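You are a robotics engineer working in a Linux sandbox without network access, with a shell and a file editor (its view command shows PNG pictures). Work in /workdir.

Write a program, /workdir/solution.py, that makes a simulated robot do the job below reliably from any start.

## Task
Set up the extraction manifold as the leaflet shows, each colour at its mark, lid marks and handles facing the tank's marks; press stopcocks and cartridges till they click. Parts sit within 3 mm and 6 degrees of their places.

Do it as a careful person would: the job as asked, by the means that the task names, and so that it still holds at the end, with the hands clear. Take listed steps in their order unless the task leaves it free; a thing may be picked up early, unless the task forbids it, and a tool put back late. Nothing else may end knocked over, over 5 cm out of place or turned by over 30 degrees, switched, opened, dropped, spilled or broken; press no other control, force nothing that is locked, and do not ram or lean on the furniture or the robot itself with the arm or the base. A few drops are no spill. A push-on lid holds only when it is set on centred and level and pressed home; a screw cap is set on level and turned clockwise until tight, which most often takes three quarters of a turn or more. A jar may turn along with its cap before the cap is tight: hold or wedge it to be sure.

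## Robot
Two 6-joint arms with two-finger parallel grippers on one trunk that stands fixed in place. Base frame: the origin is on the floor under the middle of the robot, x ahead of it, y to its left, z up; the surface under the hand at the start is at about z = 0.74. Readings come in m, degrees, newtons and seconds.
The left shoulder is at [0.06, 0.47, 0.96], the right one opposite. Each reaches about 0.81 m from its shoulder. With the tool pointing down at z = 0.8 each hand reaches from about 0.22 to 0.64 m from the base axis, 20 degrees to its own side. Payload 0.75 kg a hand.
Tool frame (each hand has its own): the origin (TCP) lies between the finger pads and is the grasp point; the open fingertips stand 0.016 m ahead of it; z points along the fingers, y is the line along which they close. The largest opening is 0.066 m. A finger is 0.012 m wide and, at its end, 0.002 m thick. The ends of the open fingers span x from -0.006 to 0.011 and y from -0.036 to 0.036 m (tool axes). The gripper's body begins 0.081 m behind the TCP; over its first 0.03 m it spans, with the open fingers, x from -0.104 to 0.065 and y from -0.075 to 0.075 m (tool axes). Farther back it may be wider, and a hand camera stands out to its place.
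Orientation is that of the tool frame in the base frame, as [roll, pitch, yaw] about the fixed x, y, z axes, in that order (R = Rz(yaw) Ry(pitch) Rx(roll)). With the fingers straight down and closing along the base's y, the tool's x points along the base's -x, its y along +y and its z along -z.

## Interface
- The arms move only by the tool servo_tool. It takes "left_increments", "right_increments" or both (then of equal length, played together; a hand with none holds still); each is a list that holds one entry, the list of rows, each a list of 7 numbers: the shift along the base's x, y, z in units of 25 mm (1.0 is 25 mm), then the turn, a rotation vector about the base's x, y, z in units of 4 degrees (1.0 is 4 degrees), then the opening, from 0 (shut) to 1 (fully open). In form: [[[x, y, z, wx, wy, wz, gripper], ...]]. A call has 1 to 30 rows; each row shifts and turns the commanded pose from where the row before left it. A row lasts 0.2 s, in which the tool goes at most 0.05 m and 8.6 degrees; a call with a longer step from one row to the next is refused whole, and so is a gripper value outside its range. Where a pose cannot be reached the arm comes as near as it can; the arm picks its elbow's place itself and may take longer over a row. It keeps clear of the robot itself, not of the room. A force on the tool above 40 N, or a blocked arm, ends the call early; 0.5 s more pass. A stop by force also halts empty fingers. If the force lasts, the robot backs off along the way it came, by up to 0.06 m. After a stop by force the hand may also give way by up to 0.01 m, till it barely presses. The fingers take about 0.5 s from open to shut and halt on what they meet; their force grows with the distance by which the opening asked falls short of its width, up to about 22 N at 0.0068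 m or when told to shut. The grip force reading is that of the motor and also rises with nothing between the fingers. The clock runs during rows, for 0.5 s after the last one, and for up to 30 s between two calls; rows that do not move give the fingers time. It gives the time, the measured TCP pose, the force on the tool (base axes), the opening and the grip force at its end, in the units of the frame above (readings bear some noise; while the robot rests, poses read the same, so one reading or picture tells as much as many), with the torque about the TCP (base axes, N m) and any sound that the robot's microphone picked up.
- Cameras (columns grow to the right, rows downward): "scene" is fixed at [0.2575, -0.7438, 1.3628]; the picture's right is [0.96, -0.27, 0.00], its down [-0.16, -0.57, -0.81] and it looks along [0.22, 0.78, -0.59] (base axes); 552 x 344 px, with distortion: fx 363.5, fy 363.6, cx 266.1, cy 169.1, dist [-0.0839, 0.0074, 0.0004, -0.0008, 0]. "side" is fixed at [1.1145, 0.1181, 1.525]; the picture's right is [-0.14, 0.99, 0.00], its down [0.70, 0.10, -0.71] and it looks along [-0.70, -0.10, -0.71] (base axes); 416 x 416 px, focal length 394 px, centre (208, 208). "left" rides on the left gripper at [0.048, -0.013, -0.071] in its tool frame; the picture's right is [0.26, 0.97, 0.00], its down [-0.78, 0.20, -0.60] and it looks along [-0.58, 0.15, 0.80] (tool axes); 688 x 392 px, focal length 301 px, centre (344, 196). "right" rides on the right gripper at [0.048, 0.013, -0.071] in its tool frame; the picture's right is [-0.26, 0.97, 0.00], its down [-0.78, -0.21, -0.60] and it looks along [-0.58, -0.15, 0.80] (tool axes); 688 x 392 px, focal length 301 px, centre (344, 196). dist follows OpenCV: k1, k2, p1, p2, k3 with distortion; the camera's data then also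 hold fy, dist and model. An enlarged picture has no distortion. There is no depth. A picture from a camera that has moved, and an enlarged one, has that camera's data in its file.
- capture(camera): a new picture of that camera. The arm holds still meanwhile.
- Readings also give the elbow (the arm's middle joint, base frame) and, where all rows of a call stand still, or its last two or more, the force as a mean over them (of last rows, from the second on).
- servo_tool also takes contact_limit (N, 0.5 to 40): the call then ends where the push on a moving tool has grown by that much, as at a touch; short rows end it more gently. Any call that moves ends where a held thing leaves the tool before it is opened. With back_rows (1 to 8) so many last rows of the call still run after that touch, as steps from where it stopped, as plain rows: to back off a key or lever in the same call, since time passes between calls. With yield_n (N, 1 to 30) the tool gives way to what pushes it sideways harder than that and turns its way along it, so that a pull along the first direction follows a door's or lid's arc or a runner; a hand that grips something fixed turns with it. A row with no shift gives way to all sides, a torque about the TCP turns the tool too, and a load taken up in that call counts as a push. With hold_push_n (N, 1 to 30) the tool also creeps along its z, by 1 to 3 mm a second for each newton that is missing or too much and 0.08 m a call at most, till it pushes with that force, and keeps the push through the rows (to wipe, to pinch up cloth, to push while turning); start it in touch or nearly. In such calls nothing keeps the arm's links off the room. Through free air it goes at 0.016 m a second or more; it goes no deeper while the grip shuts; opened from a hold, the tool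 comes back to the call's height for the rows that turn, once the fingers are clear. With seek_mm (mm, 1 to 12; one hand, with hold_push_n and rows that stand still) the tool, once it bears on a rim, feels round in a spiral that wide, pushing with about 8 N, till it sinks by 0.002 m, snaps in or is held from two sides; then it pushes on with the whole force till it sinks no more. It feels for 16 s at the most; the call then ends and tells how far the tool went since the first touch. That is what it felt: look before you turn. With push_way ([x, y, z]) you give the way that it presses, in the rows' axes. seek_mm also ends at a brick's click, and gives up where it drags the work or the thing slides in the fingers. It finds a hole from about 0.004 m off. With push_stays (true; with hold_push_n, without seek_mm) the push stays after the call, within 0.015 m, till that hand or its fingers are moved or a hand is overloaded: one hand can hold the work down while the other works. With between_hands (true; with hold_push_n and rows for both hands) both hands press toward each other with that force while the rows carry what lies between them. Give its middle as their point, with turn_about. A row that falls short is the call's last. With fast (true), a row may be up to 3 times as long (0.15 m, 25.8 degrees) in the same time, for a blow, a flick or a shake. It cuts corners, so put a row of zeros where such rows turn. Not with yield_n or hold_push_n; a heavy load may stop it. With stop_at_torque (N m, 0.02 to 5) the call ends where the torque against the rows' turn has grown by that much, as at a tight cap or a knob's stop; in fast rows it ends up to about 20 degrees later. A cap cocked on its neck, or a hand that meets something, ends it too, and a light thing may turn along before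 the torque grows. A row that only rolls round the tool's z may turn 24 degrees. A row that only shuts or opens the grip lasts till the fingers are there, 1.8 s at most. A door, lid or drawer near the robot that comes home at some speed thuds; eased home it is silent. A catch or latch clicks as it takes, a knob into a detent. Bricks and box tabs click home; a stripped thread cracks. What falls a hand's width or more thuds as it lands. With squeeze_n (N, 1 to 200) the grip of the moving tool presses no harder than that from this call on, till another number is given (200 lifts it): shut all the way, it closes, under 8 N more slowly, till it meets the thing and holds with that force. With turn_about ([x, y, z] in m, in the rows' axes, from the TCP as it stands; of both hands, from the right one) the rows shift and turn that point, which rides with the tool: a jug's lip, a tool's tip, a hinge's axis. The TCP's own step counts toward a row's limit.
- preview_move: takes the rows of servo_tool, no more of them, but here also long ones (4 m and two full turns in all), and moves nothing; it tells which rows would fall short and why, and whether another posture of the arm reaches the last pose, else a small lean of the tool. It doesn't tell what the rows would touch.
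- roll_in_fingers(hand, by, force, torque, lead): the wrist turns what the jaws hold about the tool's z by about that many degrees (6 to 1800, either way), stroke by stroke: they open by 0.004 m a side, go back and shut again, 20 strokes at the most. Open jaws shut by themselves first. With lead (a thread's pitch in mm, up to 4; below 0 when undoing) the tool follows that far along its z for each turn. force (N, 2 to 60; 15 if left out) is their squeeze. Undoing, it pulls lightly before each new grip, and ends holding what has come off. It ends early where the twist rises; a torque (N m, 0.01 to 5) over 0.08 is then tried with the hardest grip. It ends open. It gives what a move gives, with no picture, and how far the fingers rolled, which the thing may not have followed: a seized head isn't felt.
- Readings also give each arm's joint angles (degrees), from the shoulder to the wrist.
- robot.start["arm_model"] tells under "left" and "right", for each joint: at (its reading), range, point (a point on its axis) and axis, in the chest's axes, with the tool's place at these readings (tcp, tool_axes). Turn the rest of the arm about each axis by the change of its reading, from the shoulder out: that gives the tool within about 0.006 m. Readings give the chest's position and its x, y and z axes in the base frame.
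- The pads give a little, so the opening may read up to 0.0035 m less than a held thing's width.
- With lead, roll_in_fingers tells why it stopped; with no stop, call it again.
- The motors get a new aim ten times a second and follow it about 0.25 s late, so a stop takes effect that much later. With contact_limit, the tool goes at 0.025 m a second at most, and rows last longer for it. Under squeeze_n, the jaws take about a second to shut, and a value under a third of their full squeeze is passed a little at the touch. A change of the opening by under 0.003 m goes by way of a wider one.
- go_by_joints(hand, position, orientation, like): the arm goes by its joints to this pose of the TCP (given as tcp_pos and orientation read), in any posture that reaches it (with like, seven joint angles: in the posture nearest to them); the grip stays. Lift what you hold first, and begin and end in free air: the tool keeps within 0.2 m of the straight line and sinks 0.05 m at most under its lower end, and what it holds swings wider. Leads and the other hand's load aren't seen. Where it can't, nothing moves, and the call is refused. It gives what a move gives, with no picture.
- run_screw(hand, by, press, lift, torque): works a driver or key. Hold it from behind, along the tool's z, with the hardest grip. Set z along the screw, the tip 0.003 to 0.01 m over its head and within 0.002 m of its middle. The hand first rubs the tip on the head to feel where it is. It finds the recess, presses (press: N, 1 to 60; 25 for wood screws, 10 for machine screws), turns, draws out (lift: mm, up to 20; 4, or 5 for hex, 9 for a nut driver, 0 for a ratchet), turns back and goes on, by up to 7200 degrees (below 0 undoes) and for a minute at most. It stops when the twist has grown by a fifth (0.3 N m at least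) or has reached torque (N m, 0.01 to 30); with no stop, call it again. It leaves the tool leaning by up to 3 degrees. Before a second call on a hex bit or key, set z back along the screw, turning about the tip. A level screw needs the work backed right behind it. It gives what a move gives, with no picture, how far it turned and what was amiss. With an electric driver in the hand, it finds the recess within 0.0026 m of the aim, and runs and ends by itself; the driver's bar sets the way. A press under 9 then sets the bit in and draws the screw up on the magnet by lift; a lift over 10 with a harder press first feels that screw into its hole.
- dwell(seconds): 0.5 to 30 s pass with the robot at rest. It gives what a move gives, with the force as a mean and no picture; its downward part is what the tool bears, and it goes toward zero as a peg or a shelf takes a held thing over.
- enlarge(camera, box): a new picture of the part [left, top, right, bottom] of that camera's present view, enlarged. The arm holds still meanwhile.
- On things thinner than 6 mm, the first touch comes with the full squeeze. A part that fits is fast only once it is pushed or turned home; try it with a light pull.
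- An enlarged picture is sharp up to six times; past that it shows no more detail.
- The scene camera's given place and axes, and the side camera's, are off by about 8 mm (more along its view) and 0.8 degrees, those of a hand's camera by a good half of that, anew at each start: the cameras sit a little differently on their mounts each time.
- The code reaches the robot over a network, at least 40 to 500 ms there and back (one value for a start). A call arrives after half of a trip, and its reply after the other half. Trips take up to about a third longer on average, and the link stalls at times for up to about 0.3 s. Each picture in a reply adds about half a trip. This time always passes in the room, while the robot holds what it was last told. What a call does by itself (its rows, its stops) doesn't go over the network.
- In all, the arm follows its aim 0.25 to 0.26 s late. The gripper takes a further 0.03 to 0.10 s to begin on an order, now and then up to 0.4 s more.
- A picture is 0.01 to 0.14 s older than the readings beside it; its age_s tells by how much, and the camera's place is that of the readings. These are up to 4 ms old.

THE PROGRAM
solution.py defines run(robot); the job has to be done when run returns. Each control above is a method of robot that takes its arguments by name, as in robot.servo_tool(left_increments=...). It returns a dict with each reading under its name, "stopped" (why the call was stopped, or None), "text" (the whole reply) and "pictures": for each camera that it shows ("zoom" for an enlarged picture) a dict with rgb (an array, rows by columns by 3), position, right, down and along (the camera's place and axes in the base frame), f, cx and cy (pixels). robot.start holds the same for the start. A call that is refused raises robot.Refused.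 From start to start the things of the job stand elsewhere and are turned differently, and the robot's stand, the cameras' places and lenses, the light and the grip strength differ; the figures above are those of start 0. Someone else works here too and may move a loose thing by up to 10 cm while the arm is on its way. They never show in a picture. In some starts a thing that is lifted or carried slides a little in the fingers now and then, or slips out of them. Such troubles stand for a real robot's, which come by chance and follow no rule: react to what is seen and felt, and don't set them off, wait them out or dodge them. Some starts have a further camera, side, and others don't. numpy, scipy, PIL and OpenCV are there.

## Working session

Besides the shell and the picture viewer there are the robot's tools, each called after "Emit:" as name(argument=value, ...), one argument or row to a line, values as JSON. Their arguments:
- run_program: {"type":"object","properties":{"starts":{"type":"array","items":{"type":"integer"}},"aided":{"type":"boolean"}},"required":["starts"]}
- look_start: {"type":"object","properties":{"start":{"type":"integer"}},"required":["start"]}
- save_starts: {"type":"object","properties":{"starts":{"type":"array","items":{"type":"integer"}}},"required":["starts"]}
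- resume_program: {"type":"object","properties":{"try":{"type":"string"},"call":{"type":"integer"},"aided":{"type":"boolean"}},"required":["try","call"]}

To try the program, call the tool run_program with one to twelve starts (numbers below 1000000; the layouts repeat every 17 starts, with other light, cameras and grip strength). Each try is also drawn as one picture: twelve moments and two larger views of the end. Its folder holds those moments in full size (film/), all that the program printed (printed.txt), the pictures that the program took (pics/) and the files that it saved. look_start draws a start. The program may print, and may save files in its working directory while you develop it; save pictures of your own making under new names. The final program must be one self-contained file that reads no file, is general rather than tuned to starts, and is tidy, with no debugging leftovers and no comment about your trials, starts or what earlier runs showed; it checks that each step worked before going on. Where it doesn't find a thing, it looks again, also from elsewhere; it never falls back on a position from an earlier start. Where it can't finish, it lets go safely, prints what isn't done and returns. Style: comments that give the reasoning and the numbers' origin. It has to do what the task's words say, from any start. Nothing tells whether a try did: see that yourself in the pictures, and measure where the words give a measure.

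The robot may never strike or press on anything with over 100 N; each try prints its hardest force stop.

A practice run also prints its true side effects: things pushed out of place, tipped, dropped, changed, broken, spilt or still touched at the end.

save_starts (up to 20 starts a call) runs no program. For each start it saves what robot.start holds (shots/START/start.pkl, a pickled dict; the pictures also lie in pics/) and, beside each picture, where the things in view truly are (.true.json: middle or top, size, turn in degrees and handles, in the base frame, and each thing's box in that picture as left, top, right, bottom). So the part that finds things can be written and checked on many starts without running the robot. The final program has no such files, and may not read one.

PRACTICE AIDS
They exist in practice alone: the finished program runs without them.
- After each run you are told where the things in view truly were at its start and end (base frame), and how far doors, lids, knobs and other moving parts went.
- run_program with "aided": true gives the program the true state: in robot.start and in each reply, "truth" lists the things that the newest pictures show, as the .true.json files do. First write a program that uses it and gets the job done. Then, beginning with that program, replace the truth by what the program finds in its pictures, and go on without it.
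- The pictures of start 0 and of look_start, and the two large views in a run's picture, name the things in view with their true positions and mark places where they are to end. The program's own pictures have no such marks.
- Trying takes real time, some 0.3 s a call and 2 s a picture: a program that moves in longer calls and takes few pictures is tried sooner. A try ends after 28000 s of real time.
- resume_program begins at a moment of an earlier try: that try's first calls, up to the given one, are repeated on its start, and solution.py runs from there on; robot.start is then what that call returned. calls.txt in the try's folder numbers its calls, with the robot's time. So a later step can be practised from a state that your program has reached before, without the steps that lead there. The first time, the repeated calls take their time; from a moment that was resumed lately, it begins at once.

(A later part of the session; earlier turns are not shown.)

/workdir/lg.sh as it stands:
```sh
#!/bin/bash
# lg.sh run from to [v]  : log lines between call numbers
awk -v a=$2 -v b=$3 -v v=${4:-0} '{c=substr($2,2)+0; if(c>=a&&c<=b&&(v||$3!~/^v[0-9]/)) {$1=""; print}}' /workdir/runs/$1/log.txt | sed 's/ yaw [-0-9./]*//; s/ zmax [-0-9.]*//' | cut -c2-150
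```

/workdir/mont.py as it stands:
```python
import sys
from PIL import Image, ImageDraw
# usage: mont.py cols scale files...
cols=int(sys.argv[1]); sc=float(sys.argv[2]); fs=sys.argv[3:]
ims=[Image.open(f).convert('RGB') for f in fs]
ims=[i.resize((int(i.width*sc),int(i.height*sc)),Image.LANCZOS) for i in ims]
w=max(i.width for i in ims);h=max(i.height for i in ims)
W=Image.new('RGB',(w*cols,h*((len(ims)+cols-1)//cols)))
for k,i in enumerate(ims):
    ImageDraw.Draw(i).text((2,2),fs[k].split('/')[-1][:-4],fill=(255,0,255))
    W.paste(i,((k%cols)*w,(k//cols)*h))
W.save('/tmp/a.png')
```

```bash
cd /workdir; cat src/g_cell.py src/h_find.py
```

```text
# ------------------------------------------------------------------------------------------
# The work cell: what is where, looking at it, and moving through it without touching anything.
# ------------------------------------------------------------------------------------------

ROOMY = 20 * MM  # more room than this is not told apart
FOUND = 0.5      # the merit from which a fit is believed


class Thing:
    def __init__(self, name, shape, plate=None, flat=False):
        self.name, self.shape = name, shape
        self.plate = plate  # the level oblong by which a large thing is first spotted
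        self.flat = flat    # known to stand flat on the bench
        self.pose = None
        self.lost = True    # not seen yet, or no longer seen at that pose
        self.handled = False  # has been lifted, and so may have fallen
        self.offered = False  # has been taken to its seat
        self.plugged = False  # stands with its tip in its socket, clicked or not
        self.seated = False

    @property
    def middle(self):
        return carry(self.pose, self.shape.middle)

    @property
    def corners(self):
        return carry(self.pose, self.shape.corners)

    @property
    def prior(self):
        """How well its pose, when no hand holds it, is known before a new look."""
        return belief(15, 2, 0.2, 6) if self.flat or (self.seated and self.plate) else belief(10, 3, 6, 8)

    def resting(self):
        """Its pose if it stood level, and how sure that is: others may stand on a board or half on it."""
        level = shift(*self.pose[:2, 3], BENCH + (0 if self.flat else 4 * MM)) @ turn(2, heading(self.pose[:3, 0]))
        return level, belief(1e3, 0.3, 0.1, 1e3) if self.flat else belief(1e3, 6, 10, 1e3)


class Cell:
    def __init__(self, robot):
        self.arms = self.left, self.right = Arm(robot, "left"), Arm(robot, "right")
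        self.tank = Tank()
        self.rack, self.lid = Rack(self.tank), Lid(self.tank)
        self.boards = [Thing(name, shape, shape.solids[0], flat=True) for name, shape in
                       (("tube board", tube_board_shape()), ("cartridge board", cartridge_board_shape()))]
        self.leaflet = Thing("leaflet", leaflet_shape(), LEAFLET_FOOT, flat=True)
        self.tubes = [Tube(colour, self.rack) for colour in COLOURS]
        self.stopcocks = [Stopcock(colour, self.lid) for colour in COLOURS]
        self.cartridges = [Cartridge(stopcock) for stopcock in self.stopcocks]
        self.large = [self.tank, self.lid, self.rack] + self.boards + [self.leaflet]
        self.small = self.tubes + self.stopcocks + self.cartridges
        self.bench = None  # the least and the most x and y of its top
        self.random = np.random.default_rng(0)

    def other(self, arm):
        return self.left if arm is self.right else self.right

    def holder(self, thing):
        return next((arm for arm in self.arms if arm.load is thing), None)

    def known(self, but=()):
        return [thing for thing in self.large + self.small if thing.pose is not None and thing not in but]

    def manifold(self):
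        return [self.tank] + [part for part in self.known() if part.seated or part.plugged]

    def place(self, thing, pose, alone=False):
        """Note a new pose of the thing; what is assembled with it goes along."""
        if thing.pose is not None and thing in self.manifold() and not alone:
            change = pose @ inverse(thing.pose)
            for other in self.manifold():
                other.pose, other.lost = change @ other.pose, False
        thing.pose, thing.lost = pose, False
        arm = self.holder(thing)
        if arm:
            arm.in_hand = inverse(arm.hand) @ pose

    @contextlib.contextmanager
    def supposing(self, thing, pose):
        """Think for a while of the thing as lying at this pose."""
        holder, poses = self.holder(thing), {other: other.pose for other in self.known()}
        if holder:
            holder.load = None
        self.place(thing, pose)
        try:
            yield
        finally:
            for other in poses:
                other.pose = poses[other]
            if holder:
                holder.load = thing

    def lose(self, thing):
        for other in self.manifold() if thing in self.manifold() else [thing]:
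            other.lost = True

    @property
    def missing_clicks(self):
        return sum(part.seated for part in self.stopcocks + self.cartridges) - self.left.clicks - self.right.clicks

    # ---- keeping clear ----

    def obstacles(self, but=(), arm=None):
        """(shape, pose) of all known things but some, and of an arm."""
        found = [(thing.shape, thing.pose) for thing in self.known(but)] + [(TRUNK, np.eye(4))]
        if arm:
            found += [(Hand.at(arm.gap).body, arm.hand), (FOREARM_SHAPE, arm.linkage.base @ links(arm.joints)[1])]
        return found

    @staticmethod
    def room(points, radii, obstacles, bench=True, most=ROOMY):
        """For each set of balls (sets by points by 3), the least distance to the obstacles and the bench."""
        flat = points.reshape(-1, 3)
        far = most + np.max(radii)
        distances = np.minimum(flat[:, 2] - BENCH if bench else far, np.full(len(flat), far))
        x, y, z = np.ascontiguousarray(flat.T)
        low, high = np.array([x.min(), y.min(), z.min()]), np.array([x.max(), y.max(), z.max()])
        for shape, pose in obstacles:
            middle, half = carry(pose, shape.middle), np.abs(pose[:3, :3]) @ shape.half + far
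            if (middle - half < high).all() and (middle + half > low).all():
                near = np.flatnonzero(np.abs(z - middle[2]) < half[2])
                near = near[(np.abs(x[near] - middle[0]) < half[0]) & (np.abs(y[near] - middle[1]) < half[1])]
                distances[near] = np.minimum(distances[near], shape.distances(carry(inverse(pose), flat[near]), far))
        return np.minimum((distances.reshape(points.shape[:-1]) - radii).min(-1), most)

    def room_along(self, arm, path):
        """The room that the arm and its load have at each of these joint angles."""
        obstacles = self.obstacles([arm.load], self.other(arm))
        hand, hands = Hand.at(max(arm.gap, arm.opening)), arm.linkage.hand(path)
        points, radii = hand.points[::2], hand.radii[::2]
        if arm.load:
            skin = carry(arm.in_hand, arm.load.shape.skin)
            points, radii = np.r_[points, skin], np.r_[radii, np.zeros(len(skin))]
        forearm = carry(arm.linkage.base @ links(path)[1], np.outer(np.linspace(0, FOREARM, 12), UP))
        return np.minimum(self.room(carry(hands, points), radii, obstacles), self.room(forearm, 40 * MM, obstacles))

    def go(self, arm, goal):
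        """Move to the joint angles: directly, by a raised way, or by a detour."""
        start = arm.joints
        ends = self.room_along(arm, np.array([start, goal]))

        def passable(corners):
            path = np.vstack([arm.joint_line(a, b, 0.5) for a, b in zip(corners, corners[1:])])
            rows = np.arange(len(path))
            # Where an end is tight, the room may grow gradually from there.
            needed = np.minimum(np.minimum(ends[0] + 2 * MM * rows, ends[1] + 2 * MM * rows[::-1]), ROOMY) - 4 * MM
            return all((self.room_along(arm, path[k::3]) > needed[k::3]).all() for k in range(min(3, len(path))))

        def ways():
            if arm.load:  # should it slip out, it is to fall on the bench, not far, and the right way up
                yield from (arm.carrying_way(goal, rise * MM) for rise in (0, 30, 60, 100, 150))
            yield []
            raised = np.array([0, -1, 0, 0, 0.6, 0]) * DEG
            for a, b in sorted(itertools.product((0, 7, 15, 28), repeat=2), key=sum)[1:]:
                yield [start + a * raised] * (a > 0) + [goal + b * raised] * (b > 0)
            for k in range(80):
                spread = np.array([8, 10, 15, 15, 15, 15]) * DEG * (1 + k / 40)
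                yield [end + 18 * raised + self.random.normal(0, spread) for end in (start, goal)]

        for vias in ways():
            corners = [start] + [np.clip(via, *JOINT_RANGE * 0.96) for via in vias] + [goal]
            if passable(corners):
                arm.follow(np.vstack([arm.joint_line(a, b) for a, b in zip(corners, corners[1:])]))
                return
        raise Trouble(f"no free way for the {arm.side} arm")

    def park(self, arm):
        """Out to the arm's own side, high, fingers down, unless it is about there."""
        if arm.hand[1, 3] * arm.mirror > -0.3 or arm.hand[2, 3] < 1.04:
            self.go(arm, np.array([20 * arm.mirror, -25, 105, 0, 90, -20 * arm.mirror]) * DEG)

    # ---- looking ----

    def view(self, arm, points=None, margin=0.0):
        """A picture enlarged to the points with a margin (m) round them, or else the whole picture."""
        box = None
        if points is not None:
            whole = View(arm.wide, arm.linkage.camera(arm.joints))
            pixels, depth = whole.project(points)
            border = (margin * whole.focal / depth)[:, None]
            low, high = np.clip([(pixels - border).min(0), (pixels + border).max(0)], 0, whole.size)
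            size = whole.size * np.clip(((high - low) / whole.size).max(), 1 / 6, 1)  # sharp up to six times
            if size[0] < 0.9 * whole.size[0]:
                corner = np.clip((low + high - size) / 2, 0, whole.size - size - 0.01)
                box = np.r_[corner, corner + size]
        return self.view_of(arm, arm.picture(box))

    def view_of(self, arm, picture):
        view = View(picture, arm.linkage.camera(arm.joints), arm.gains)
        other = self.other(arm)
        view.arm, view.joints = arm, arm.joints
        view.hands = view.screens = [(Hand.at(arm.gap).screen, arm.hand), (Hand.at(other.gap).body, other.hand)]
        return view

    def screen(self, view, thing=None, pose=None):
        """Let all else that may stand before the thing hide it in the view; with a pose, as if it stood there."""
        mates = self.manifold() if pose is not None and thing in self.manifold() else []
        view.screens = view.hands + [(t.shape, pose @ inverse(thing.pose) @ t.pose if t in mates else t.pose)
                                     for t in self.known([thing]) if t in mates or not t.lost]
        return view

    def fit(self, view, thing, reach, prior=None, pose=None):
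        """Fit the thing in the view, within reach of the pose or else of where it is thought to be."""
        self.screen(view, thing)
        prior, pose = thing.prior if prior is None else prior, thing.pose if pose is None else pose
        if not reach:
            return refine(view, thing.shape, pose, prior, 0.8 * MM)
        guess = slide(view, thing.shape, pose, reach, max(1 * MM, reach / 20), level=False)[0]
        guesses = [guess] + [pose] * bool(apart(guess, pose)[0] > 2 * MM)
        fit = max((refine(view, thing.shape, guess, prior, 3 * MM, pose) for guess in guesses), key=lambda f: f.merit)
        return refine(view, thing.shape, fit.pose, prior, 1.5 * MM, pose)

    def reconsider(self, views, part, reach, prior):
        """A fit only finds small changes. Take the part to have swung or drooped in the fingers where that
        explains the views clearly better, or to be turned about its axis where its handle shows so."""
        def fits_at(pose):
            return [self.fit(view, part, reach, prior, pose) for view in views]

        def take_best(poses, evidence):
            best = 3 + sum(max(evidence(fit), 0) for fit in fits_at(part.pose))
            for pose in poses:
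                total = sum(evidence(fit) for fit in fits_at(pose) if fit.sound)
                if total > best:
                    best = total
                    self.place(part, pose, alone=True)

        holder = self.holder(part)
        if holder and min(fit.support for fit in fits_at(part.pose)) < 0.75:
            pads = shift(*inverse(holder.in_hand)[:3, 3])
            take_best([holder.hand @ turn(1, swing * DEG) @ holder.in_hand for swing in (15, -15, 30, -30, 50, -50)]
                      + [part.pose @ pads @ turn(1, droop * DEG) @ inverse(pads) for droop in part.droops],
                      lambda fit: fit.evidence)
        if part.doubtful_spins:
            take_best([part.pose @ turn(2, spin * DEG) for spin in part.doubtful_spins], lambda fit: fit.colour_evidence)


# ------------------------------------------------------------------------------------------
# Finding things anywhere on the bench.
# ------------------------------------------------------------------------------------------

# From where the right hand looks round, and the left one mirrored: the fingertips' place, then
# the heading, lean and roll of the tool. They are high enough to clear all that stands on the
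# bench, show it from all sides, and turn the wrist many ways, which the calibration needs.
STATIONS = [((0.22, -0.33, 1.17), 10, -8, 0), ((0.45, -0.47, 1.12), 90, -8, 0), ((0.50, -0.33, 1.06), 140, -5, 0),
            ((0.47, -0.17, 1.07), 90, 12, 0), ((0.25, -0.10, 1.12), 10, 0, 0), ((0.40, -0.25, 1.05), 15, 30, 0),
            ((0.42, -0.02, 1.06), 50, 50, 130), ((0.47, -0.22, 1.06), -85, -10, 0)]
WORKPLACE = np.array([[0.18, -0.62], [0.80, 0.62]])  # the part of the bench within the arms' reach
MAT_COLOUR = np.array([0.78, 1, 0.90])               # of the bench's mat, where white comes out white
SPOTTED = 0.6                                        # the merit from which a fit is believed without a lead


def in_workplace(points):
    return ((points[..., :2] > WORKPLACE[0]) & (points[..., :2] < WORKPLACE[1])).all(-1)


def white_balance(pictures):
    """Gains that give the mat, which fills much of the pictures, its true colour."""
    rgb = np.concatenate([picture["rgb"][::4, ::4].reshape(-1, 3) for picture in pictures]).astype(float)
    rgb = rgb[(rgb[:, 1] > 70) & (rgb[:, 1] < 240)]
    tints, mat = rgb / rgb[:, 1:2], MAT_COLOUR
    for width in (0.14, 0.1, 0.06):
        alike = tints[np.abs(tints - mat).max(1) < width]
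        mat = np.median(alike, 0) if len(alike) > 500 else mat
    return MAT_COLOUR / mat


def plate_guesses(view, plate, ground, count=4):
    """Level poses of a thing at which the four sides of its plate lie best on edges, each with its score."""
    mesh, size = 6 * MM, 224  # of a map of the bench at the plate's height
    middle, sides = plate.corners.mean(0), np.ptp(plate.corners, axis=0)[:2] / mesh
    line = (np.arange(size) - size // 2) * mesh
    centre = np.r_[WORKPLACE.mean(0), ground]
    points = centre + np.stack(np.broadcast_arrays(line, line[:, None], plate.corners[:, 2].max()), -1)
    pixels, _ = view.project(points)
    unhidden = np.kron(view.cast(points[::2, ::2].reshape(-1, 3))[0].reshape(size // 2, -1) > 0.7, np.ones((2, 2)))
    shown = cv2.erode(np.float32(view.within(pixels) * unhidden), None, iterations=3)
    rgb = pick_pixels(view.blurred(1.5), pixels)
    slopes = 2 * np.dstack(np.gradient(rgb @ EDGE_MIX[plate.paint])[::-1])
< truncated lines 280-316 >
... any side, or lean on something."""
    for (_, level), roll in itertools.product(plate_guesses(view, thing.plate, ground), range(0, 360, 18)):
        pose = level @ turn(0, roll * DEG)
        pose[2, 3] += ground - carry(pose, thing.shape.corners)[:, 2].min()
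        middle, pixel = carry(pose, thing.shape.middle), view.project(carry(level, thing.shape.middle))[0]
        yield slide(view, thing.shape, shift(*view.at_height(pixel, middle[2]) - middle) @ pose, 30 * MM, 3 * MM)[::-1]


class Finder:
    def __init__(self, cell):
        self.cell = cell
        self.scanned = collections.deque(maxlen=8)  # the latest whole views

    @staticmethod
    def stations(arm):
        m = arm.mirror
        return [posture(inverse(arm.linkage.shoulder) @ shift(x, m * y, z) @ turn(2, m * way * DEG)
                        @ turn(1, (180 - lean) * DEG) @ turn(2, m * roll * DEG) @ inverse(FINGERTIPS))
                for (x, y, z), way, lean, roll in STATIONS]

    def find_fingers(self, arm):
        """See where the fingertips are in the hand's camera, which sits a little differently each time."""
        arm.grip(30 * MM)
        arm.opening = WIDE_OPEN
        fingers, prior = Shape(finger_solids(arm.gap, 1)), belief(5, 8, 0.3, 0.3)
        view = self.cell.view(arm, carry(arm.hand, fingers.corners[fingers.corners[:, 2] == 0]), 9 * MM)
        view.pose, view.screens = arm.linkage.lens, []
        pose = slide(view, fingers, np.eye(4), 12 * MM, 0.5 * MM, level=False)[0]
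        return refine(view, fingers, refine(view, fingers, pose, prior, 2 * MM).pose, prior, 1 * MM, np.eye(4))

    def look_round(self, arm):
        """Visit all stations; gives the joint angles and the picture at each."""
        shots, found, alike = [], [], []
        for joints in self.stations(arm):
            with contextlib.suppress(Trouble):
                self.cell.go(arm, joints)
                picture = arm.picture()
                shots.append((arm, arm.joints, picture))
                # An edge behind the fingers may mislead, so they are looked at till three pictures agree.
                if len(alike) < 3 and (fit := self.find_fingers(arm)).merit > FOUND:
                    found.append(step_between(np.eye(4), fit.pose))
                    alike = max(([a for a in found if np.linalg.norm((a - b)[:3]) < 1.5 * MM] for b in found), key=len)
        if not alike:
            raise Trouble(f"the {arm.side} camera does not show the fingers")
        arm.linkage.lens = inverse(nudged(np.eye(4), np.mean(alike, 0))) @ arm.linkage.lens
        self.cell.park(arm)
        arm.gains = white_balance([picture for _, _, picture in shots])
        return shots

    def survey(self):
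        """Find the large things, calibrate the arms on them, and then find the small ones."""
        cell = self.cell
        for arm in cell.arms:
            with contextlib.suppress(Trouble):
                arm.glide(shift(z=max(1.06 - arm.hand[2, 3], 0.01)) @ arm.hand, 25 * MM)
            cell.park(arm)
        self.calibrate_on([shot for arm in cell.arms for shot in self.look_round(arm)])
        self.search(cell.large + cell.small)

    def calibrate_on(self, shots):
        cell = self.cell
        landmarks = [thing for thing in cell.large if thing is not cell.leaflet]
        # At first the cameras point some degrees off, and the pictures disagree by up to 50 mm.
        for slack, prior in ((50, belief(15, 15, 3, 3)), (15, belief(8, 6, 2, 2)), (3, belief(4, 4, 1, 1))):
            views = []
            for arm, joints, picture in shots:
                with arm.supposing(joints):
                    views.append(cell.view_of(arm, picture))
            for thing in landmarks:
                if thing.lost:
                    self.spot_large(views, thing, belief(15, 15, 4, 6))
            sightings = []
            for thing, view in itertools.product(cell.known(), views):
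                fit = cell.fit(view, thing, slack * MM, prior)
                if fit.merit > FOUND and fit.count > 50:
                    sightings.append(Sighting(view.arm.linkage, view.joints, view.pose, thing, fit))
            calibrate([arm.linkage for arm in cell.arms], sightings)
            for thing in landmarks:
                thing.lost = not any(sighting.thing is thing for sighting in sightings)
        self.spot_large(views, cell.leaflet, cell.leaflet.prior)
        self.find_bench(views)

    def find_bench(self, views):
        """The bench reaches at least as far as two pictures show its mat, or things stand on it."""
        grid = np.stack(np.meshgrid(np.arange(0.1, 0.8, 0.01), np.arange(-0.7, 0.7, 0.01), BENCH), -1)[:, :, 0]
        votes = np.zeros(grid.shape[:2], np.uint8)
        for view in views:
            pixels = view.project(grid)[0]
            rgb = pick_pixels(view.blurred(1.5), pixels)
            votes += view.within(pixels) & (np.abs(rgb / (rgb[..., 1:2] + 1) - MAT_COLOUR).max(2) < 0.09)
        points = np.vstack([grid[cv2.erode(votes, None) >= 2]] + [thing.middle for thing in self.cell.known()])
        if not len(points):
            raise Trouble("the bench is not in sight")
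        self.cell.bench = np.percentile(points[:, :2], (0.5, 99.5), axis=0)

    def spot_large(self, views, thing, prior):
        cell, guesses = self.cell, []
        ground = thing.pose[2, 3] if thing.seated else BENCH + 4 * MM
        for view in views:
            found = plate_guesses(cell.screen(view, thing), thing.plate, ground) + mark_guesses(view, thing.shape, ground)
            if thing.handled and not thing.seated:
                found += [*tumbled_guesses(view, thing, ground), *tumbled_guesses(view, thing, BENCH + TANK_RIM * MM)]
            guesses += [(score, pose, view) for score, pose in found]
        # Of the leaflet a picture seldom shows more than one corner, but that clearly.
        best, merit, evidence = (Fit(None), SPOTTED, 9) if thing is cell.leaflet else (Fit(None), FOUND, 18)
        for rank, (_, pose, view) in enumerate(sorted(guesses, key=lambda guess: -guess[0])[:32]):
            if best.count and rank >= 8 and not thing.handled:
                break
            pose = refine(cell.screen(view, thing, pose), thing.shape, pose, belief(15, 10, 6, 6), 10 * MM).pose
            level = shift(*pose[:2, 3], BENCH) @ turn(2, heading(pose[:3, 0]))
            fit = refine(view, thing.shape, pose, prior, 4 * MM, level if thing.flat else pose)
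            if fit.merit > merit and fit.evidence > max(best.evidence, evidence) and self.plausible(thing, fit):
                best = fit
        if best.count:
            cell.place(thing, best.pose)

    def plausible(self, thing, fit):
        """A loose thing is not inside another. One that may lie on any side must be seen from two places."""
        cell, eye = self.cell, fit.outline.view.pose
        if thing in cell.manifold():
            return True
        solid = [(other.shape, other.pose) for other in cell.manifold()[1:] + [cell.leaflet] if not other.lost]
        if np.mean(Cell.room(carry(fit.pose, thing.shape.skin)[:, None], 0, solid, bench=False) < 3 * MM) > 0.15:
            return False
        others = (cell.fit(view, thing, 5 * MM, belief(3, 3, 4, 2), fit.pose)
                  for view in self.scanned if apart(view.pose, eye)[0] > 0.1)
        return not thing.handled or any(min(other.merit, fit.merit) > 0.67 and other.count > 80 for other in others)

    def specks(self, view):
        """The small bright or coloured patches in the view that no known thing explains: paint and place."""
        whiteness = view.blurred(0.8).min(2)
        ground = cv2.morphologyEx(whiteness, cv2.MORPH_OPEN, np.ones((25, 25), np.uint8))
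        masks = {colour: view.colours()[..., colour] > 0.5 for colour in COLOURS}
        masks[WHITE] = whiteness > 1.15 * ground + 15
        found = [(min(area, 300) * (1 if paint == WHITE else 5), paint, point) for paint, mask in masks.items()
                 for _, area, point in self.unexplained(view, mask, paint, 80 if paint == WHITE else 15)]
        return [speck[1:] for speck in sorted(found, key=lambda speck: -speck[0])]

    def unexplained(self, view, mask, paint, least):
        """Pixel, area (mm2) and the point behind it, for each patch of the mask where that paint isn't expected."""
        self.cell.screen(view)
        eye, leaflet = view.pose[:3, 3], self.cell.leaflet
        margin = 4 * MM * np.array(list(itertools.product((0, -1, 1), repeat=2))) @ view.pose[:3, :2].T
        for pixel, count in zip(*view.patches(mask)):
            point = view.at_height(pixel, BENCH)
            area = count * (view.project(point)[1] / view.focal / MM) ** 2
            if least < area < 3000 and in_workplace(point):
                hits, paints = view.cast(point + margin)
                point = eye + (point - eye) * min(hits[0], 1)
                # The labels' letters, the gauge's brass and the leaflet's drawings have these colours too.
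                motley = (WHITE in paints and area < 50) or PLAIN in paints[hits < 1] or (
                    not leaflet.lost and Cell.room(point[None], 0, [(leaflet.shape, leaflet.pose)], False) < 1 * MM)
                if hits[0] > 0.4 and paint not in paints and not motley:
                    yield pixel, area, point

    def spot_small(self, view):
        """Try the loose parts, in all the ways they may lie, on each patch of their colour."""
        cell = self.cell
        loose = [part for part in cell.small if not part.seated and not cell.holder(part)]
        for colour in {part.colour for part in loose if part.lost}:
            for pixel, _, behind in self.unexplained(view, view.colours()[..., colour] > 0.5, colour, 4):
                grounds = [BENCH + 4 * MM] + [behind[2]] * bool(behind[2] > BENCH + 40 * MM)
                fits = [(self.try_rests(cell.screen(view, part), part, pixel, ground), part) for part in loose
                        for ground in grounds if part.colour == colour and view.within(pixel, 40)]
                fits = [(fit, part) for fit, part in fits if fit.merit > SPOTTED]
                if fits:
                    # A tube shows only its band, and that is like a cartridge's; in a cup it is a tube.
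                    fit, part = max(fits, key=lambda pair: (self.in_cup(pair[1], pair[0].pose), pair[0].evidence))
                    if part.lost:
                        cell.place(part, self.grounded(view, part, fit.pose))
                cell.screen(view)

    def in_cup(self, part, pose):
        board = self.cell.boards[0]
        return part in self.cell.tubes and not board.lost and pose[2, 2] > 0.95 and any(
            np.linalg.norm(carry(board.pose @ cup.frame, np.zeros(3))[:2] - pose[:2, 3]) < 15 * MM
            for cup in board.shape.solids if isinstance(cup, Round))

    @staticmethod
    def try_rests(view, part, pixel, ground):
        tries = []
        for rest in part.rests:
            tint = carry(rest, part.tint)
            pose = shift(*view.at_height(pixel, ground + tint[2]) - tint) @ rest
            tries.append(slide(view, part.shape, pose, 9 * MM, 1.3 * MM))
        fits = [refine(view, part.shape, pose, belief(10, 5, 12, 15), 4 * MM)
                for pose, _ in sorted(tries, key=lambda pair: -pair[1])[:8]]
        best = max(fits, key=lambda fit: fit.evidence)
        return refine(view, part.shape, best.pose, belief(10, 5, 12, 15), 2 * MM)

    def grounded(self, view, part, pose):
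        """One picture tells depth poorly: move the part along the line of sight onto what is under it."""
        corners, eye = carry(pose, part.shape.corners), view.pose[:3, 3]
        lowest = corners[corners[:, 2].argmin()]
        ground = BENCH
        for thing in self.cell.known(self.cell.small + [self.cell.leaflet]):
            top = carry(thing.pose, thing.plate.corners)[:, 2].max()
            if (np.abs(carry(inverse(thing.pose), lowest))[:2] < thing.plate.corners.max(0)[:2]).all():
                ground = max(ground, top if top < lowest[2] + 15 * MM else 0)
        if abs(ground - lowest[2]) > 15 * MM:
            return pose
        return shift(*(eye - lowest) * (ground - lowest[2]) / (eye[2] - lowest[2])) @ pose

    def spot_at_seat(self, arm, part):
        """A part that was lost at its seat may have fallen into it, or hang on a rim."""
        cell, poses = self.cell, part.base.pose @ part.snags
        view = cell.view(arm, carry(poses, part.shape.corners).reshape(-1, 3), 15 * MM)
        fits = [cell.fit(view, part, 8 * MM, belief(6, 3, 4, 6), pose) for pose in poses]
        best = max(fits, key=lambda fit: fit.evidence)
        if best.merit > SPOTTED and best is fits[0]:
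            cell.place(part, poses[0])
            part.plugged, part.seated = bool(part.stopcock), not part.stopcock
        elif best.merit > SPOTTED:
            cell.place(part, best.pose)

    def scan(self, arm):
        """From where the arm stands, see whether the large things are still in place, and look for lost things."""
        cell = self.cell
        for part in cell.large + cell.small:
            if part.lost and part.offered and not (part.seated or part.plugged or part.base.lost):
                self.spot_at_seat(arm, part)
        view = cell.view(arm)
        self.scanned.append(view)
        for thing in cell.large:
            covered = (thing is cell.rack and thing.seated) or (thing is cell.tank and cell.lid.seated)
            if covered or cell.holder(thing):
                continue
            if not thing.lost and thing is not cell.leaflet:
                fit = cell.fit(view, thing, 8 * MM)
                if fit.count > 70 and fit.merit < 0.25:
                    cell.lose(thing)
            if thing.lost:
                self.spot_large([view], thing, thing.prior)
        enlarged = []
        for paint, point in self.specks(view) if any(part.lost for part in cell.small) else ():
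            sought = any(part.lost and paint in part.shape.paints for part in cell.small)
            near = enlarged + [part.middle for part in cell.small if not part.lost and paint in part.shape.paints]
            if sought and len(enlarged) < 8 and all(np.linalg.norm(point - other) > 20 * MM for other in near):
                enlarged.append(point)
                self.spot_small(cell.view(arm, point[None], 60 * MM))

    def search(self, things):
        """Look from where they stand and then from all stations, with the free hands, till the things are found."""
        cell = self.cell
        free = [arm for arm in cell.arms if not arm.load]
        for station, arm in itertools.product([None] + list(range(len(STATIONS))), free):
            if not any(thing.lost for thing in things):
                break
            if station is not None:
                cell.park(cell.other(arm))
                arm.opening = WIDE_OPEN
                cell.go(arm, self.stations(arm)[station])
            self.scan(arm)
```

```bash
cd /workdir; sed -n 750,765p runs/024_start32/log.txt | cut -c1-170;  ./lg.sh 024_start32 305 436 | cut -c1-130 | head -120
```

```text
 File "solution.py", line 1465, in plausible
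 return not thing.handled or any(min(other.merit, fit.merit) > 0.67 and other.count > 80 for other in others)
 ~~~^^^^^^^^^^^^^^^^^^^^^^^^^^^^^^^^^^^^^^^^^^^^^^^^^^^^^^^^^^^^^^^^^^^^^^^^^^^^^
 File "solution.py", line 1465, in <genexpr>
 return not thing.handled or any(min(other.merit, fit.merit) > 0.67 and other.count > 80 for other in others)
 ^^^^^^
 File "solution.py", line 1463, in <genexpr>
 others = (cell.fit(view, thing, 5 * MM, belief(3, 3, 4, 2), fit.pose)
 ~~~~~~~~^^^^^^^^^^^^^^^^^^^^^^^^^^^^^^^^^^^^^^^^^^^^^^^^^^^
 File "solution.py", line 2714, in fit_
 note(n, view.arm.side[0], thing.name, f'm{f.merit:.2f} n{f.count}', step_between(thing.pose, f.pose) / U6, versus(thing, f.pose))
 ~~~~~~~~~~~~^^^^^^^^^^^^^^^^^^^^
 File "solution.py", line 68, in step_between
 return np.r_[end[:3, 3] - start[:3, 3],
 ~~~~~^^^^^^^
TypeError: 'NoneType' object is not subscriptable
c305 MEASURE True off [0.4 -0.6 0.5] ang [-0.3 0.2 0.5] truly [0. -0.3 0. ] tilt 0
c305 RESULT green tube True truly [0. -0.3 0. ] tilt 0 cpu 5
c305 INSTALL blue tube
c305 PLAN blue tube 2.1L(1,z72 l45)
c310 settle left 1 [-0.2 1.3 -0.8 0.1 0. 0.1]
c311 settle left 0 [-0.3 0.5 -0.8 -0. 0. 0.2]
c312 grip left 0.0 0.0 [0.5 -1.7 0. ]
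c312 TROUBLE the fingers missed the blue tube
c313 grip left 10.0 10.1 [-0.6 -0.1 -0.4]
c315 grip right 34.2 34.2 [0.2 0.4 0.7]
c315 PLAN blue tube 2.1L(-1,z72 l45)
c320 settle left 1 [0.8 0.6 -0.4 -0. -0.2 -0. ]
c321 settle left 0 [-0.8 -0.3 0.7 0. 0.2 0.1]
c322 grip left 0.0 0.0 [0.4 0. -0.1]
c322 TROUBLE the fingers missed the blue tube
c323 grip left 10.0 10.1 [0.1 -0. 0. ]
c325 grip right 34.2 34.2 [-0. 0.2 0.3]
c325 PLAN blue tube 2.1L(-1,z72 l45)
c331 settle left 2 [1.2 -0.4 1.5 -0.2 0.1 0. ]
c333 settle left 1 [-0.9 0.1 -0.7 0.2 -0. -0.1]
c334 grip left 0.0 0.0 [-0. -0.1 0.2]
c334 TROUBLE the fingers missed the blue tube
c335 grip left 10.0 10.1 [0.1 -0. 0.1]
c337 grip right 34.2 34.2 [-0.2 -0.1 0.1]
c337 PLAN blue tube 2.2L(-3,z72 l45)
c343 settle left 2 [-0.6 0.7 0.3 -0.1 0.1 -0.2]
c345 settle left 1 [-0.2 -0.3 1. 0.1 0.1 -0.1]
c346 grip left 0.0 0.0 [0.1 0.1 0.1]
c346 TROUBLE the fingers missed the blue tube
c347 grip left 10.0 10.1 [1.2 1.1 -0. ]
c349 grip right 34.2 34.2 [-0.2 -0.1 -0.1]
c349 PLAN blue tube 2.3L(3,z72 l45)
c355 settle left 2 [-0.1 -0.5 -1.1 0.2 0.3 -0.2]
c356 settle left 0 [-0.1 -0.7 -0.5 -0. 0.3 -0.2]
c357 grip left 0.0 0.0 [-0. -1.5 0.7]
c357 TROUBLE the fingers missed the blue tube
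c358 grip left 10.0 10.1 [-0. 0. 0.1]
c360 grip right 34.2 34.2 [-0.2 -0.1 -0. ]
c360 PLAN blue tube 2.2L(1,z72 l45)
c366 settle left 2 [0.1 -0.1 -0.3 0.1 -0.2 0.1]
c368 settle left 1 [-0.1 -0.4 0.1 -0.3 -0.1 0.3]
c369 grip left 0.0 0.0 [1.1 0.4 0.9]
c369 TROUBLE the fingers missed the blue tube
c370 grip left 10.0 10.1 [-0.2 -0.2 0.2]
c372 grip right 34.2 34.2 [-0.2 -0.2 -0. ]
c372 TROUBLE None
c373 grip left 10.1 10.1 [0.2 0.1 0.1]
c374 grip right 34.2 34.2 [0. 0. 0.]
c374 RESULT blue tube False truly [289.7 185.3 -12. ] tilt 0 cpu 4
c374 INSTALL blue tube
c374 PLAN blue tube 2.4L(-3,z72 l45^)
c378 settle left 1 [-0.8 0.7 -0.6 0. 0.4 0.1]
c382 settle left 3 [-0.2 -0.3 0.1 -0.1 0.1 0.1]
c383 grip left 0.0 0.0 [0.1 -0.2 0.3]
c383 TROUBLE the fingers missed the blue tube
c384 grip left 10.0 10.1 [0.3 1. 0.3]
c386 grip right 34.2 34.2 [-0.2 -0.2 -0. ]
c386 PLAN blue tube 2.4L(-1,z72 l45^)
c392 settle left 3 [0.4 -0.8 1. -0.2 -0.1 -0.2]
c393 settle left 0 [-0.6 0.4 -0.1 -0. 0.2 -0. ]
c394 grip left 0.0 0.0 [-0.4 -1.2 1.4]
c394 TROUBLE the fingers missed the blue tube
c395 grip left 10.0 10.1 [0.4 -0.2 -0.2]
c397 grip right 34.2 34.2 [-0.2 -0.2 -0. ]
c397 PLAN blue tube 2.4L(-1,z72 l45^)
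c401 settle left 1 [-0.4 0.8 0.4 -0. -0. 0.3]
c403 settle left 1 [-0.6 0. -0.2 0.1 0. -0. ]
c404 grip left 0.0 0.0 [1. 0. 0.2]
c404 TROUBLE the fingers missed the blue tube
c405 grip left 10.0 10.1 [-0.2 0.4 -0.1]
c407 grip right 34.2 34.2 [-0.2 -0.2 -0. ]
c407 PLAN blue tube 2.4L(1,z72 l45^)
c411 PLAN blue tube 2.4L(1,z72 l45^)
c415 settle left 1 [-0. 1.4 -0.1 0.1 -0.1 0.3]
c416 settle left 0 [0.3 0.2 -0.4 0. 0. 0.2]
c417 grip left 0.0 13.7 [0.1 -0.1 0.1]
c419 PLAN blue tube 1.9L(1,z70 l45^)
c422 vantage 120
c425 MEASURE True off [1.4 -1.5 112.7] ang [0.1 -0.7 -0.5] truly [-0.9 -0.9 112. ] tilt 1
c428 settle left 3 [0.1 0.8 -1.7 0.3 0. -0.1]
c430 MEASURE True off [-0.2 1.4 47.2] ang [0.4 -0. -0.1] truly [1. 0.1 46. ] tilt 0
c434 settle left 4 [-0. 0.4 0.2 0.2 0.1 0.1]
c435 ENTERED 46.0 off [0.6 0.2 40.3] ang [-0. -0.2 0.2]
```

```bash
cd /workdir; grep -E "SURVEY|calibrated|FOUND" runs/024_start27/log.txt | cut -c1-130 | head -50; ./lg.sh 024_start27 146 292 | cut -c1-130 | head -90
```

```text
93s c50 FOUND tank err [5.3 10. 6.6] tilt 2.8/0 yaw -67.0/-68.0
93s c50 FOUND lid err [-0. 10.5 1.4] tilt 3.4/0 yaw -89.8/-90.0
93s c50 FOUND rack err [46.1 -39.7 -0.7] tilt 4.3/0 yaw 94.5/-90.0
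93s c50 FOUND tube board err [-0.8 10. 5.2] tilt 1.6/0 yaw -89.8/-90.0
93s c50 FOUND cartridge board err [-1.1 12.4 -13.7] tilt 1.7/0 yaw -89.3/-90.0
93s c50 FOUND leaflet err [4.9 4.8 0.8] tilt 0.2/0 yaw -91.6/-92.0
93s c50 calibrated 21.8 [array([0.1, -0.2, 0.1, -1.3, -1.2, 0.4]), array([-0.5, 0.2, -0.4, 1.3, 0.1, 4.3])]
93s c52 FOUND blue stopcock err [1.4 -1.6 0.1] tilt 91.3/90 yaw 80.8/88.0
93s c53 FOUND green tube err [2.8 -0.5 0.1] tilt 1.1/0 yaw 0.0/-90.0
93s c64 FOUND green cartridge err [1.9 -0.9 0.2] tilt 87.3/88 yaw 84.2/84.0
93s c64 FOUND green stopcock err [1.2 -0.8 0.4] tilt 44.9/41 yaw 33.0/32.0
273s c78 FOUND red tube err [2.3 -1. 0.2] tilt 2.0/0 yaw -0.0/-90.0
328s c86 FOUND red cartridge err [1.4 -0.8 -0. ] tilt 87.8/88 yaw -122.8/-123.0
452s c93 FOUND blue cartridge err [2.1 -2.7 0.1] tilt 88.4/88 yaw 9.2/9.0
452s c94 FOUND blue tube err [3.5 -1.2 0. ] tilt 0.9/0 yaw -0.0/-90.0
452s c98 FOUND yellow tube err [3.8 -1.3 0. ] tilt 1.0/0 yaw -0.0/-90.0
466s c101 FOUND yellow cartridge err [0.9 -1.7 0.1] tilt 88.6/88 yaw 20.8/18.0
466s c106 FOUND red stopcock err [1.6 -1.7 0. ] tilt 123.7/124 yaw 2.3/3.0
947s c146 FOUND yellow stopcock err [179.3 689.9 -2.1] tilt 171.3/41 yaw 7.0/112.0
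947s c146 SURVEY tank err [2.3 -2. 0.7] tilt 0.0/0 yaw -67.8/-68.0
947s c146 SURVEY lid err [3.4 -1.7 0.3] tilt 0.6/0 yaw -90.1/-90.0
947s c146 SURVEY rack err [78.3 -13.4 -11. ] tilt 15.8/0 yaw 90.4/-90.0
947s c146 SURVEY tube board err [3.3 -1.7 -0.2] tilt 0.0/0 yaw -90.3/-90.0
947s c146 SURVEY cartridge board err [0.6 -1. -0.1] tilt 0.0/0 yaw -90.2/-90.0
947s c146 SURVEY leaflet err [4.9 4.8 0.8] tilt 0.2/0 yaw -91.6/-92.0
947s c146 SURVEY red tube err [2.3 -1. 0.2] tilt 2.0/0 yaw -0.0/-90.0
947s c146 SURVEY yellow tube err [3.8 -1.3 0. ] tilt 1.0/0 yaw -0.0/-90.0
947s c146 SURVEY green tube err [2.8 -0.5 0.1] tilt 1.1/0 yaw 0.0/-90.0
947s c146 SURVEY blue tube err [3.5 -1.2 0. ] tilt 0.9/0 yaw -0.0/-90.0
947s c146 SURVEY red stopcock err [1.6 -1.7 0. ] tilt 123.7/124 yaw 2.3/3.0
947s c146 SURVEY yellow stopcock err [179.3 689.9 -2.1] tilt 171.3/41 yaw 7.0/112.0
947s c146 SURVEY green stopcock err [1.2 -0.8 0.4] tilt 44.9/41 yaw 33.0/32.0
947s c146 SURVEY blue stopcock err [1.4 -1.6 0.1] tilt 91.3/90 yaw 80.8/88.0
947s c146 SURVEY red cartridge err [1.4 -0.8 -0. ] tilt 87.8/88 yaw -122.8/-123.0
947s c146 SURVEY yellow cartridge err [0.9 -1.7 0.1] tilt 88.6/88 yaw 20.8/18.0
947s c146 SURVEY green cartridge err [1.9 -0.9 0.2] tilt 87.3/88 yaw 84.2/84.0
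947s c146 SURVEY blue cartridge err [2.1 -2.7 0.1] tilt 88.4/88 yaw 9.2/9.0
1123s c191 FOUND rack err [86.9 13. 2. ] tilt 9.9/0 yaw 89.9/-90.0
1166s c216 FOUND rack err [78.5 18.5 2.7] tilt 3.3/0 yaw 89.8/-90.0
1234s c252 FOUND rack err [6. 1.9 -5. ] tilt 0.6/0 yaw 90.2/-90.0
1436s c372 FOUND green tube err [2.9 -1.8 0.1] tilt 1.1/0 yaw -0.0/-90.0
c146 FOUND yellow stopcock err [179.3 689.9 -2.1] tilt 171.3/41
c146 SURVEY tank err [2.3 -2. 0.7] tilt 0.0/0
c146 SURVEY lid err [3.4 -1.7 0.3] tilt 0.6/0
c146 SURVEY rack err [78.3 -13.4 -11. ] tilt 15.8/0
c146 SURVEY tube board err [3.3 -1.7 -0.2] tilt 0.0/0
c146 SURVEY cartridge board err [0.6 -1. -0.1] tilt 0.0/0
c146 SURVEY leaflet err [4.9 4.8 0.8] tilt 0.2/0
c146 SURVEY red tube err [2.3 -1. 0.2] tilt 2.0/0
c146 SURVEY yellow tube err [3.8 -1.3 0. ] tilt 1.0/0
c146 SURVEY green tube err [2.8 -0.5 0.1] tilt 1.1/0
c146 SURVEY blue tube err [3.5 -1.2 0. ] tilt 0.9/0
c146 SURVEY red stopcock err [1.6 -1.7 0. ] tilt 123.7/124
c146 SURVEY yellow stopcock err [179.3 689.9 -2.1] tilt 171.3/41
c146 SURVEY green stopcock err [1.2 -0.8 0.4] tilt 44.9/41
c146 SURVEY blue stopcock err [1.4 -1.6 0.1] tilt 91.3/90
c146 SURVEY red cartridge err [1.4 -0.8 -0. ] tilt 87.8/88
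c146 SURVEY yellow cartridge err [0.9 -1.7 0.1] tilt 88.6/88
c146 SURVEY green cartridge err [1.9 -0.9 0.2] tilt 87.3/88
c146 SURVEY blue cartridge err [2.1 -2.7 0.1] tilt 88.4/88
c146 INSTALL rack
c146 PLAN rack 1.4L(-94,z73 l0)
c152 settle left 2 [0.9 0.3 1.1 -0.1 -0.1 0.2]
c154 settle left 1 [0.1 -0.8 0.7 0. -0.3 0.2]
c155 grip left 0.0 0.0 [-0.9 0.6 -0. ]
c155 TROUBLE the fingers missed the rack
c156 grip left 10.0 9.9 [0.3 0.1 0.1]
c158 grip right 66.0 66.0 [0. 0.1 0.1]
c158 PLAN rack 1.3L(94,z73 l0)
c161 PLAN rack 1.3L(94,z73 l0)
c165 settle left 1 [0.4 1.2 -0.6 -0. 0. 0.2]
c167 settle left 1 [0.5 0.5 -0.2 0.2 -0.1 -0.2]
c168 grip left 0.0 0.0 [-1.7 -0.7 0.1]
c168 TROUBLE the fingers missed the rack
c169 grip left 10.0 9.9 [0.2 -0.3 0.2]
c171 grip right 66.0 66.0 [-0.2 0. -0. ]
c171 PLAN rack 1.8L(-94,z73 l0)
c175 PLAN rack 1.6L(-94,z73 l0)
c179 settle left 1 [0.2 -1.1 0. 0. 0.1 -0.1]
c181 settle left 1 [-0.3 0.2 -1.1 0.2 0. 0. ]
c182 grip left 0.0 0.0 [-0.7 -1. 0. ]
c182 TROUBLE the fingers missed the rack
c183 grip left 10.0 9.9 [0.7 0.4 0.2]
c185 grip right 66.0 66.0 [-0.1 0. -0.2]
c185 PLAN rack 1.9L(94,z73 l20^)
c188 LOSE rack sight_lying
c188 TROUBLE the rack is not where it was thought to be
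c189 grip left 17.2 17.2 [0. 0.2 -0. ]
c190 grip right 66.0 66.0 [-0.1 0. -0.2]
c191 FOUND rack err [86.9 13. 2. ] tilt 9.9/0
c191 PLAN rack 1.9L(94,z68 l20^)
c195 settle left 1 [-1. -0.6 -0.2 0. 0.1 0.1]
c196 settle left 0 [-0.7 0.5 -0.5 0.2 0. -0.2]
c197 grip left 0.0 0.0 [0.7 0.2 0.4]
c197 TROUBLE the fingers missed the rack
c198 grip left 10.0 9.9 [0.4 -0.5 0.3]
c200 grip right 66.0 66.0 [-0.1 0. -0.1]
c200 PLAN rack 2.0L(94,z68 l20^)
c204 LOSE rack sight_lying
c204 TROUBLE the rack is not where it was thought to be
c205 grip left 17.2 17.2 [0.2 0. 0.4]
c206 grip right 66.0 66.0 [-0.1 0. -0.1]
c206 TROUBLE None
c207 grip left 17.2 17.2 [-0. 0. 0.1]
c208 grip right 66.0 66.0 [0. 0. 0.]
c208 RESULT rack False truly [-265.3 129.1 -7.6] tilt 0 cpu 8
c208 INSTALL rack
c216 FOUND rack err [78.5 18.5 2.7] tilt 3.3/0
c216 PLAN rack 2.0L(94,z68 l20^)
c220 settle left 1 [0.5 -1.1 -0.6 -0.1 -0.2 0.3]
c221 settle left 0 [-1. 0.2 -0.3 0.1 -0.1 0.1]
c222 grip left 0.0 0.0 [0.1 -0. 0.1]
c222 TROUBLE the fingers missed the rack
c223 grip left 10.0 9.9 [0.2 -0.1 0.1]
c225 grip right 66.0 66.0 [-0.2 -0.1 0.6]
c225 PLAN rack 2.0L(-94,z68 l20^)
c228 LOSE rack sight_lying
c228 TROUBLE the rack is not where it was thought to be
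c229 grip left 17.2 17.2 [-0.1 0.2 0.4]
c230 grip right 66.0 66.0 [-0.2 -0.1 0.2]
c252 FOUND rack err [6. 1.9 -5. ] tilt 0.6/0
c252 PLAN rack 2.0L(-94,z68 l20^)
c257 settle left 2 [-0.4 0.8 0.8 0.1 -0. 0. ]
c260 settle left 2 [0.7 -0.6 -0.7 -0.1 -0.3 0.1]
c261 grip left 0.0 11.2 [-0. 0.2 -0. ]
c263 PLAN rack 0.0L(-93,z69 l17^)
c266 vantage 120
c269 MEASURE True off [-1.7 -0. 119.4] ang [-0.3 2.9 0.2] truly [-0.2 0.4 119.4] tilt 3
c270 settle left 1 [0.1 0.2 -0.2 0.1 0.4 -0. ]
c272 MEASURE True off [1.3 1. 97.7] ang [0.7 -0.6 0.2] truly [0.7 0.1 98.4] tilt 1
c278 settle left 6 [-0.4 0.3 0.4 0. 0.3 -0.1]
```

```bash
cd /workdir; ls runs/024_start27/pics | head -60 | tr '\n' ' '; rm -f /tmp/a.png; python3 mont.py 3 0.75 $(ls runs/024_start27/pics/*_{left,right}.png | sort | head -18 | tail -12)
```

```text
000_left.json 000_left.png 000_right.json 000_right.png 000_scene.json 000_scene.png 000_side.json 000_side.png 008_left.json 008_left.png 010_zoom.json 010_zoom.png 013_left.json 013_left.png 015_zoom.json 015_zoom.png 018_left.json 018_left.png 020_zoom.json 020_zoom.png 023_left.json 023_left.png 025_left.json 025_left.png 028_left.json 028_left.png 031_left.json 031_left.png 033_left.json 033_left.png 037_right.json 037_right.png 039_zoom.json 039_zoom.png 042_right.json 042_right.png 044_zoom.json 044_zoom.png 047_right.json 047_right.png 049_zoom.json 049_zoom.png 052_right.json 052_right.png 054_right.json 054_right.png 057_right.json 057_right.png 060_right.json 060_right.png 062_right.json 062_right.png 065_left.json 065_left.png 067_zoom.json 067_zoom.png 068_zoom.json 068_zoom.png 069_zoom.json 069_zoom.png 
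```

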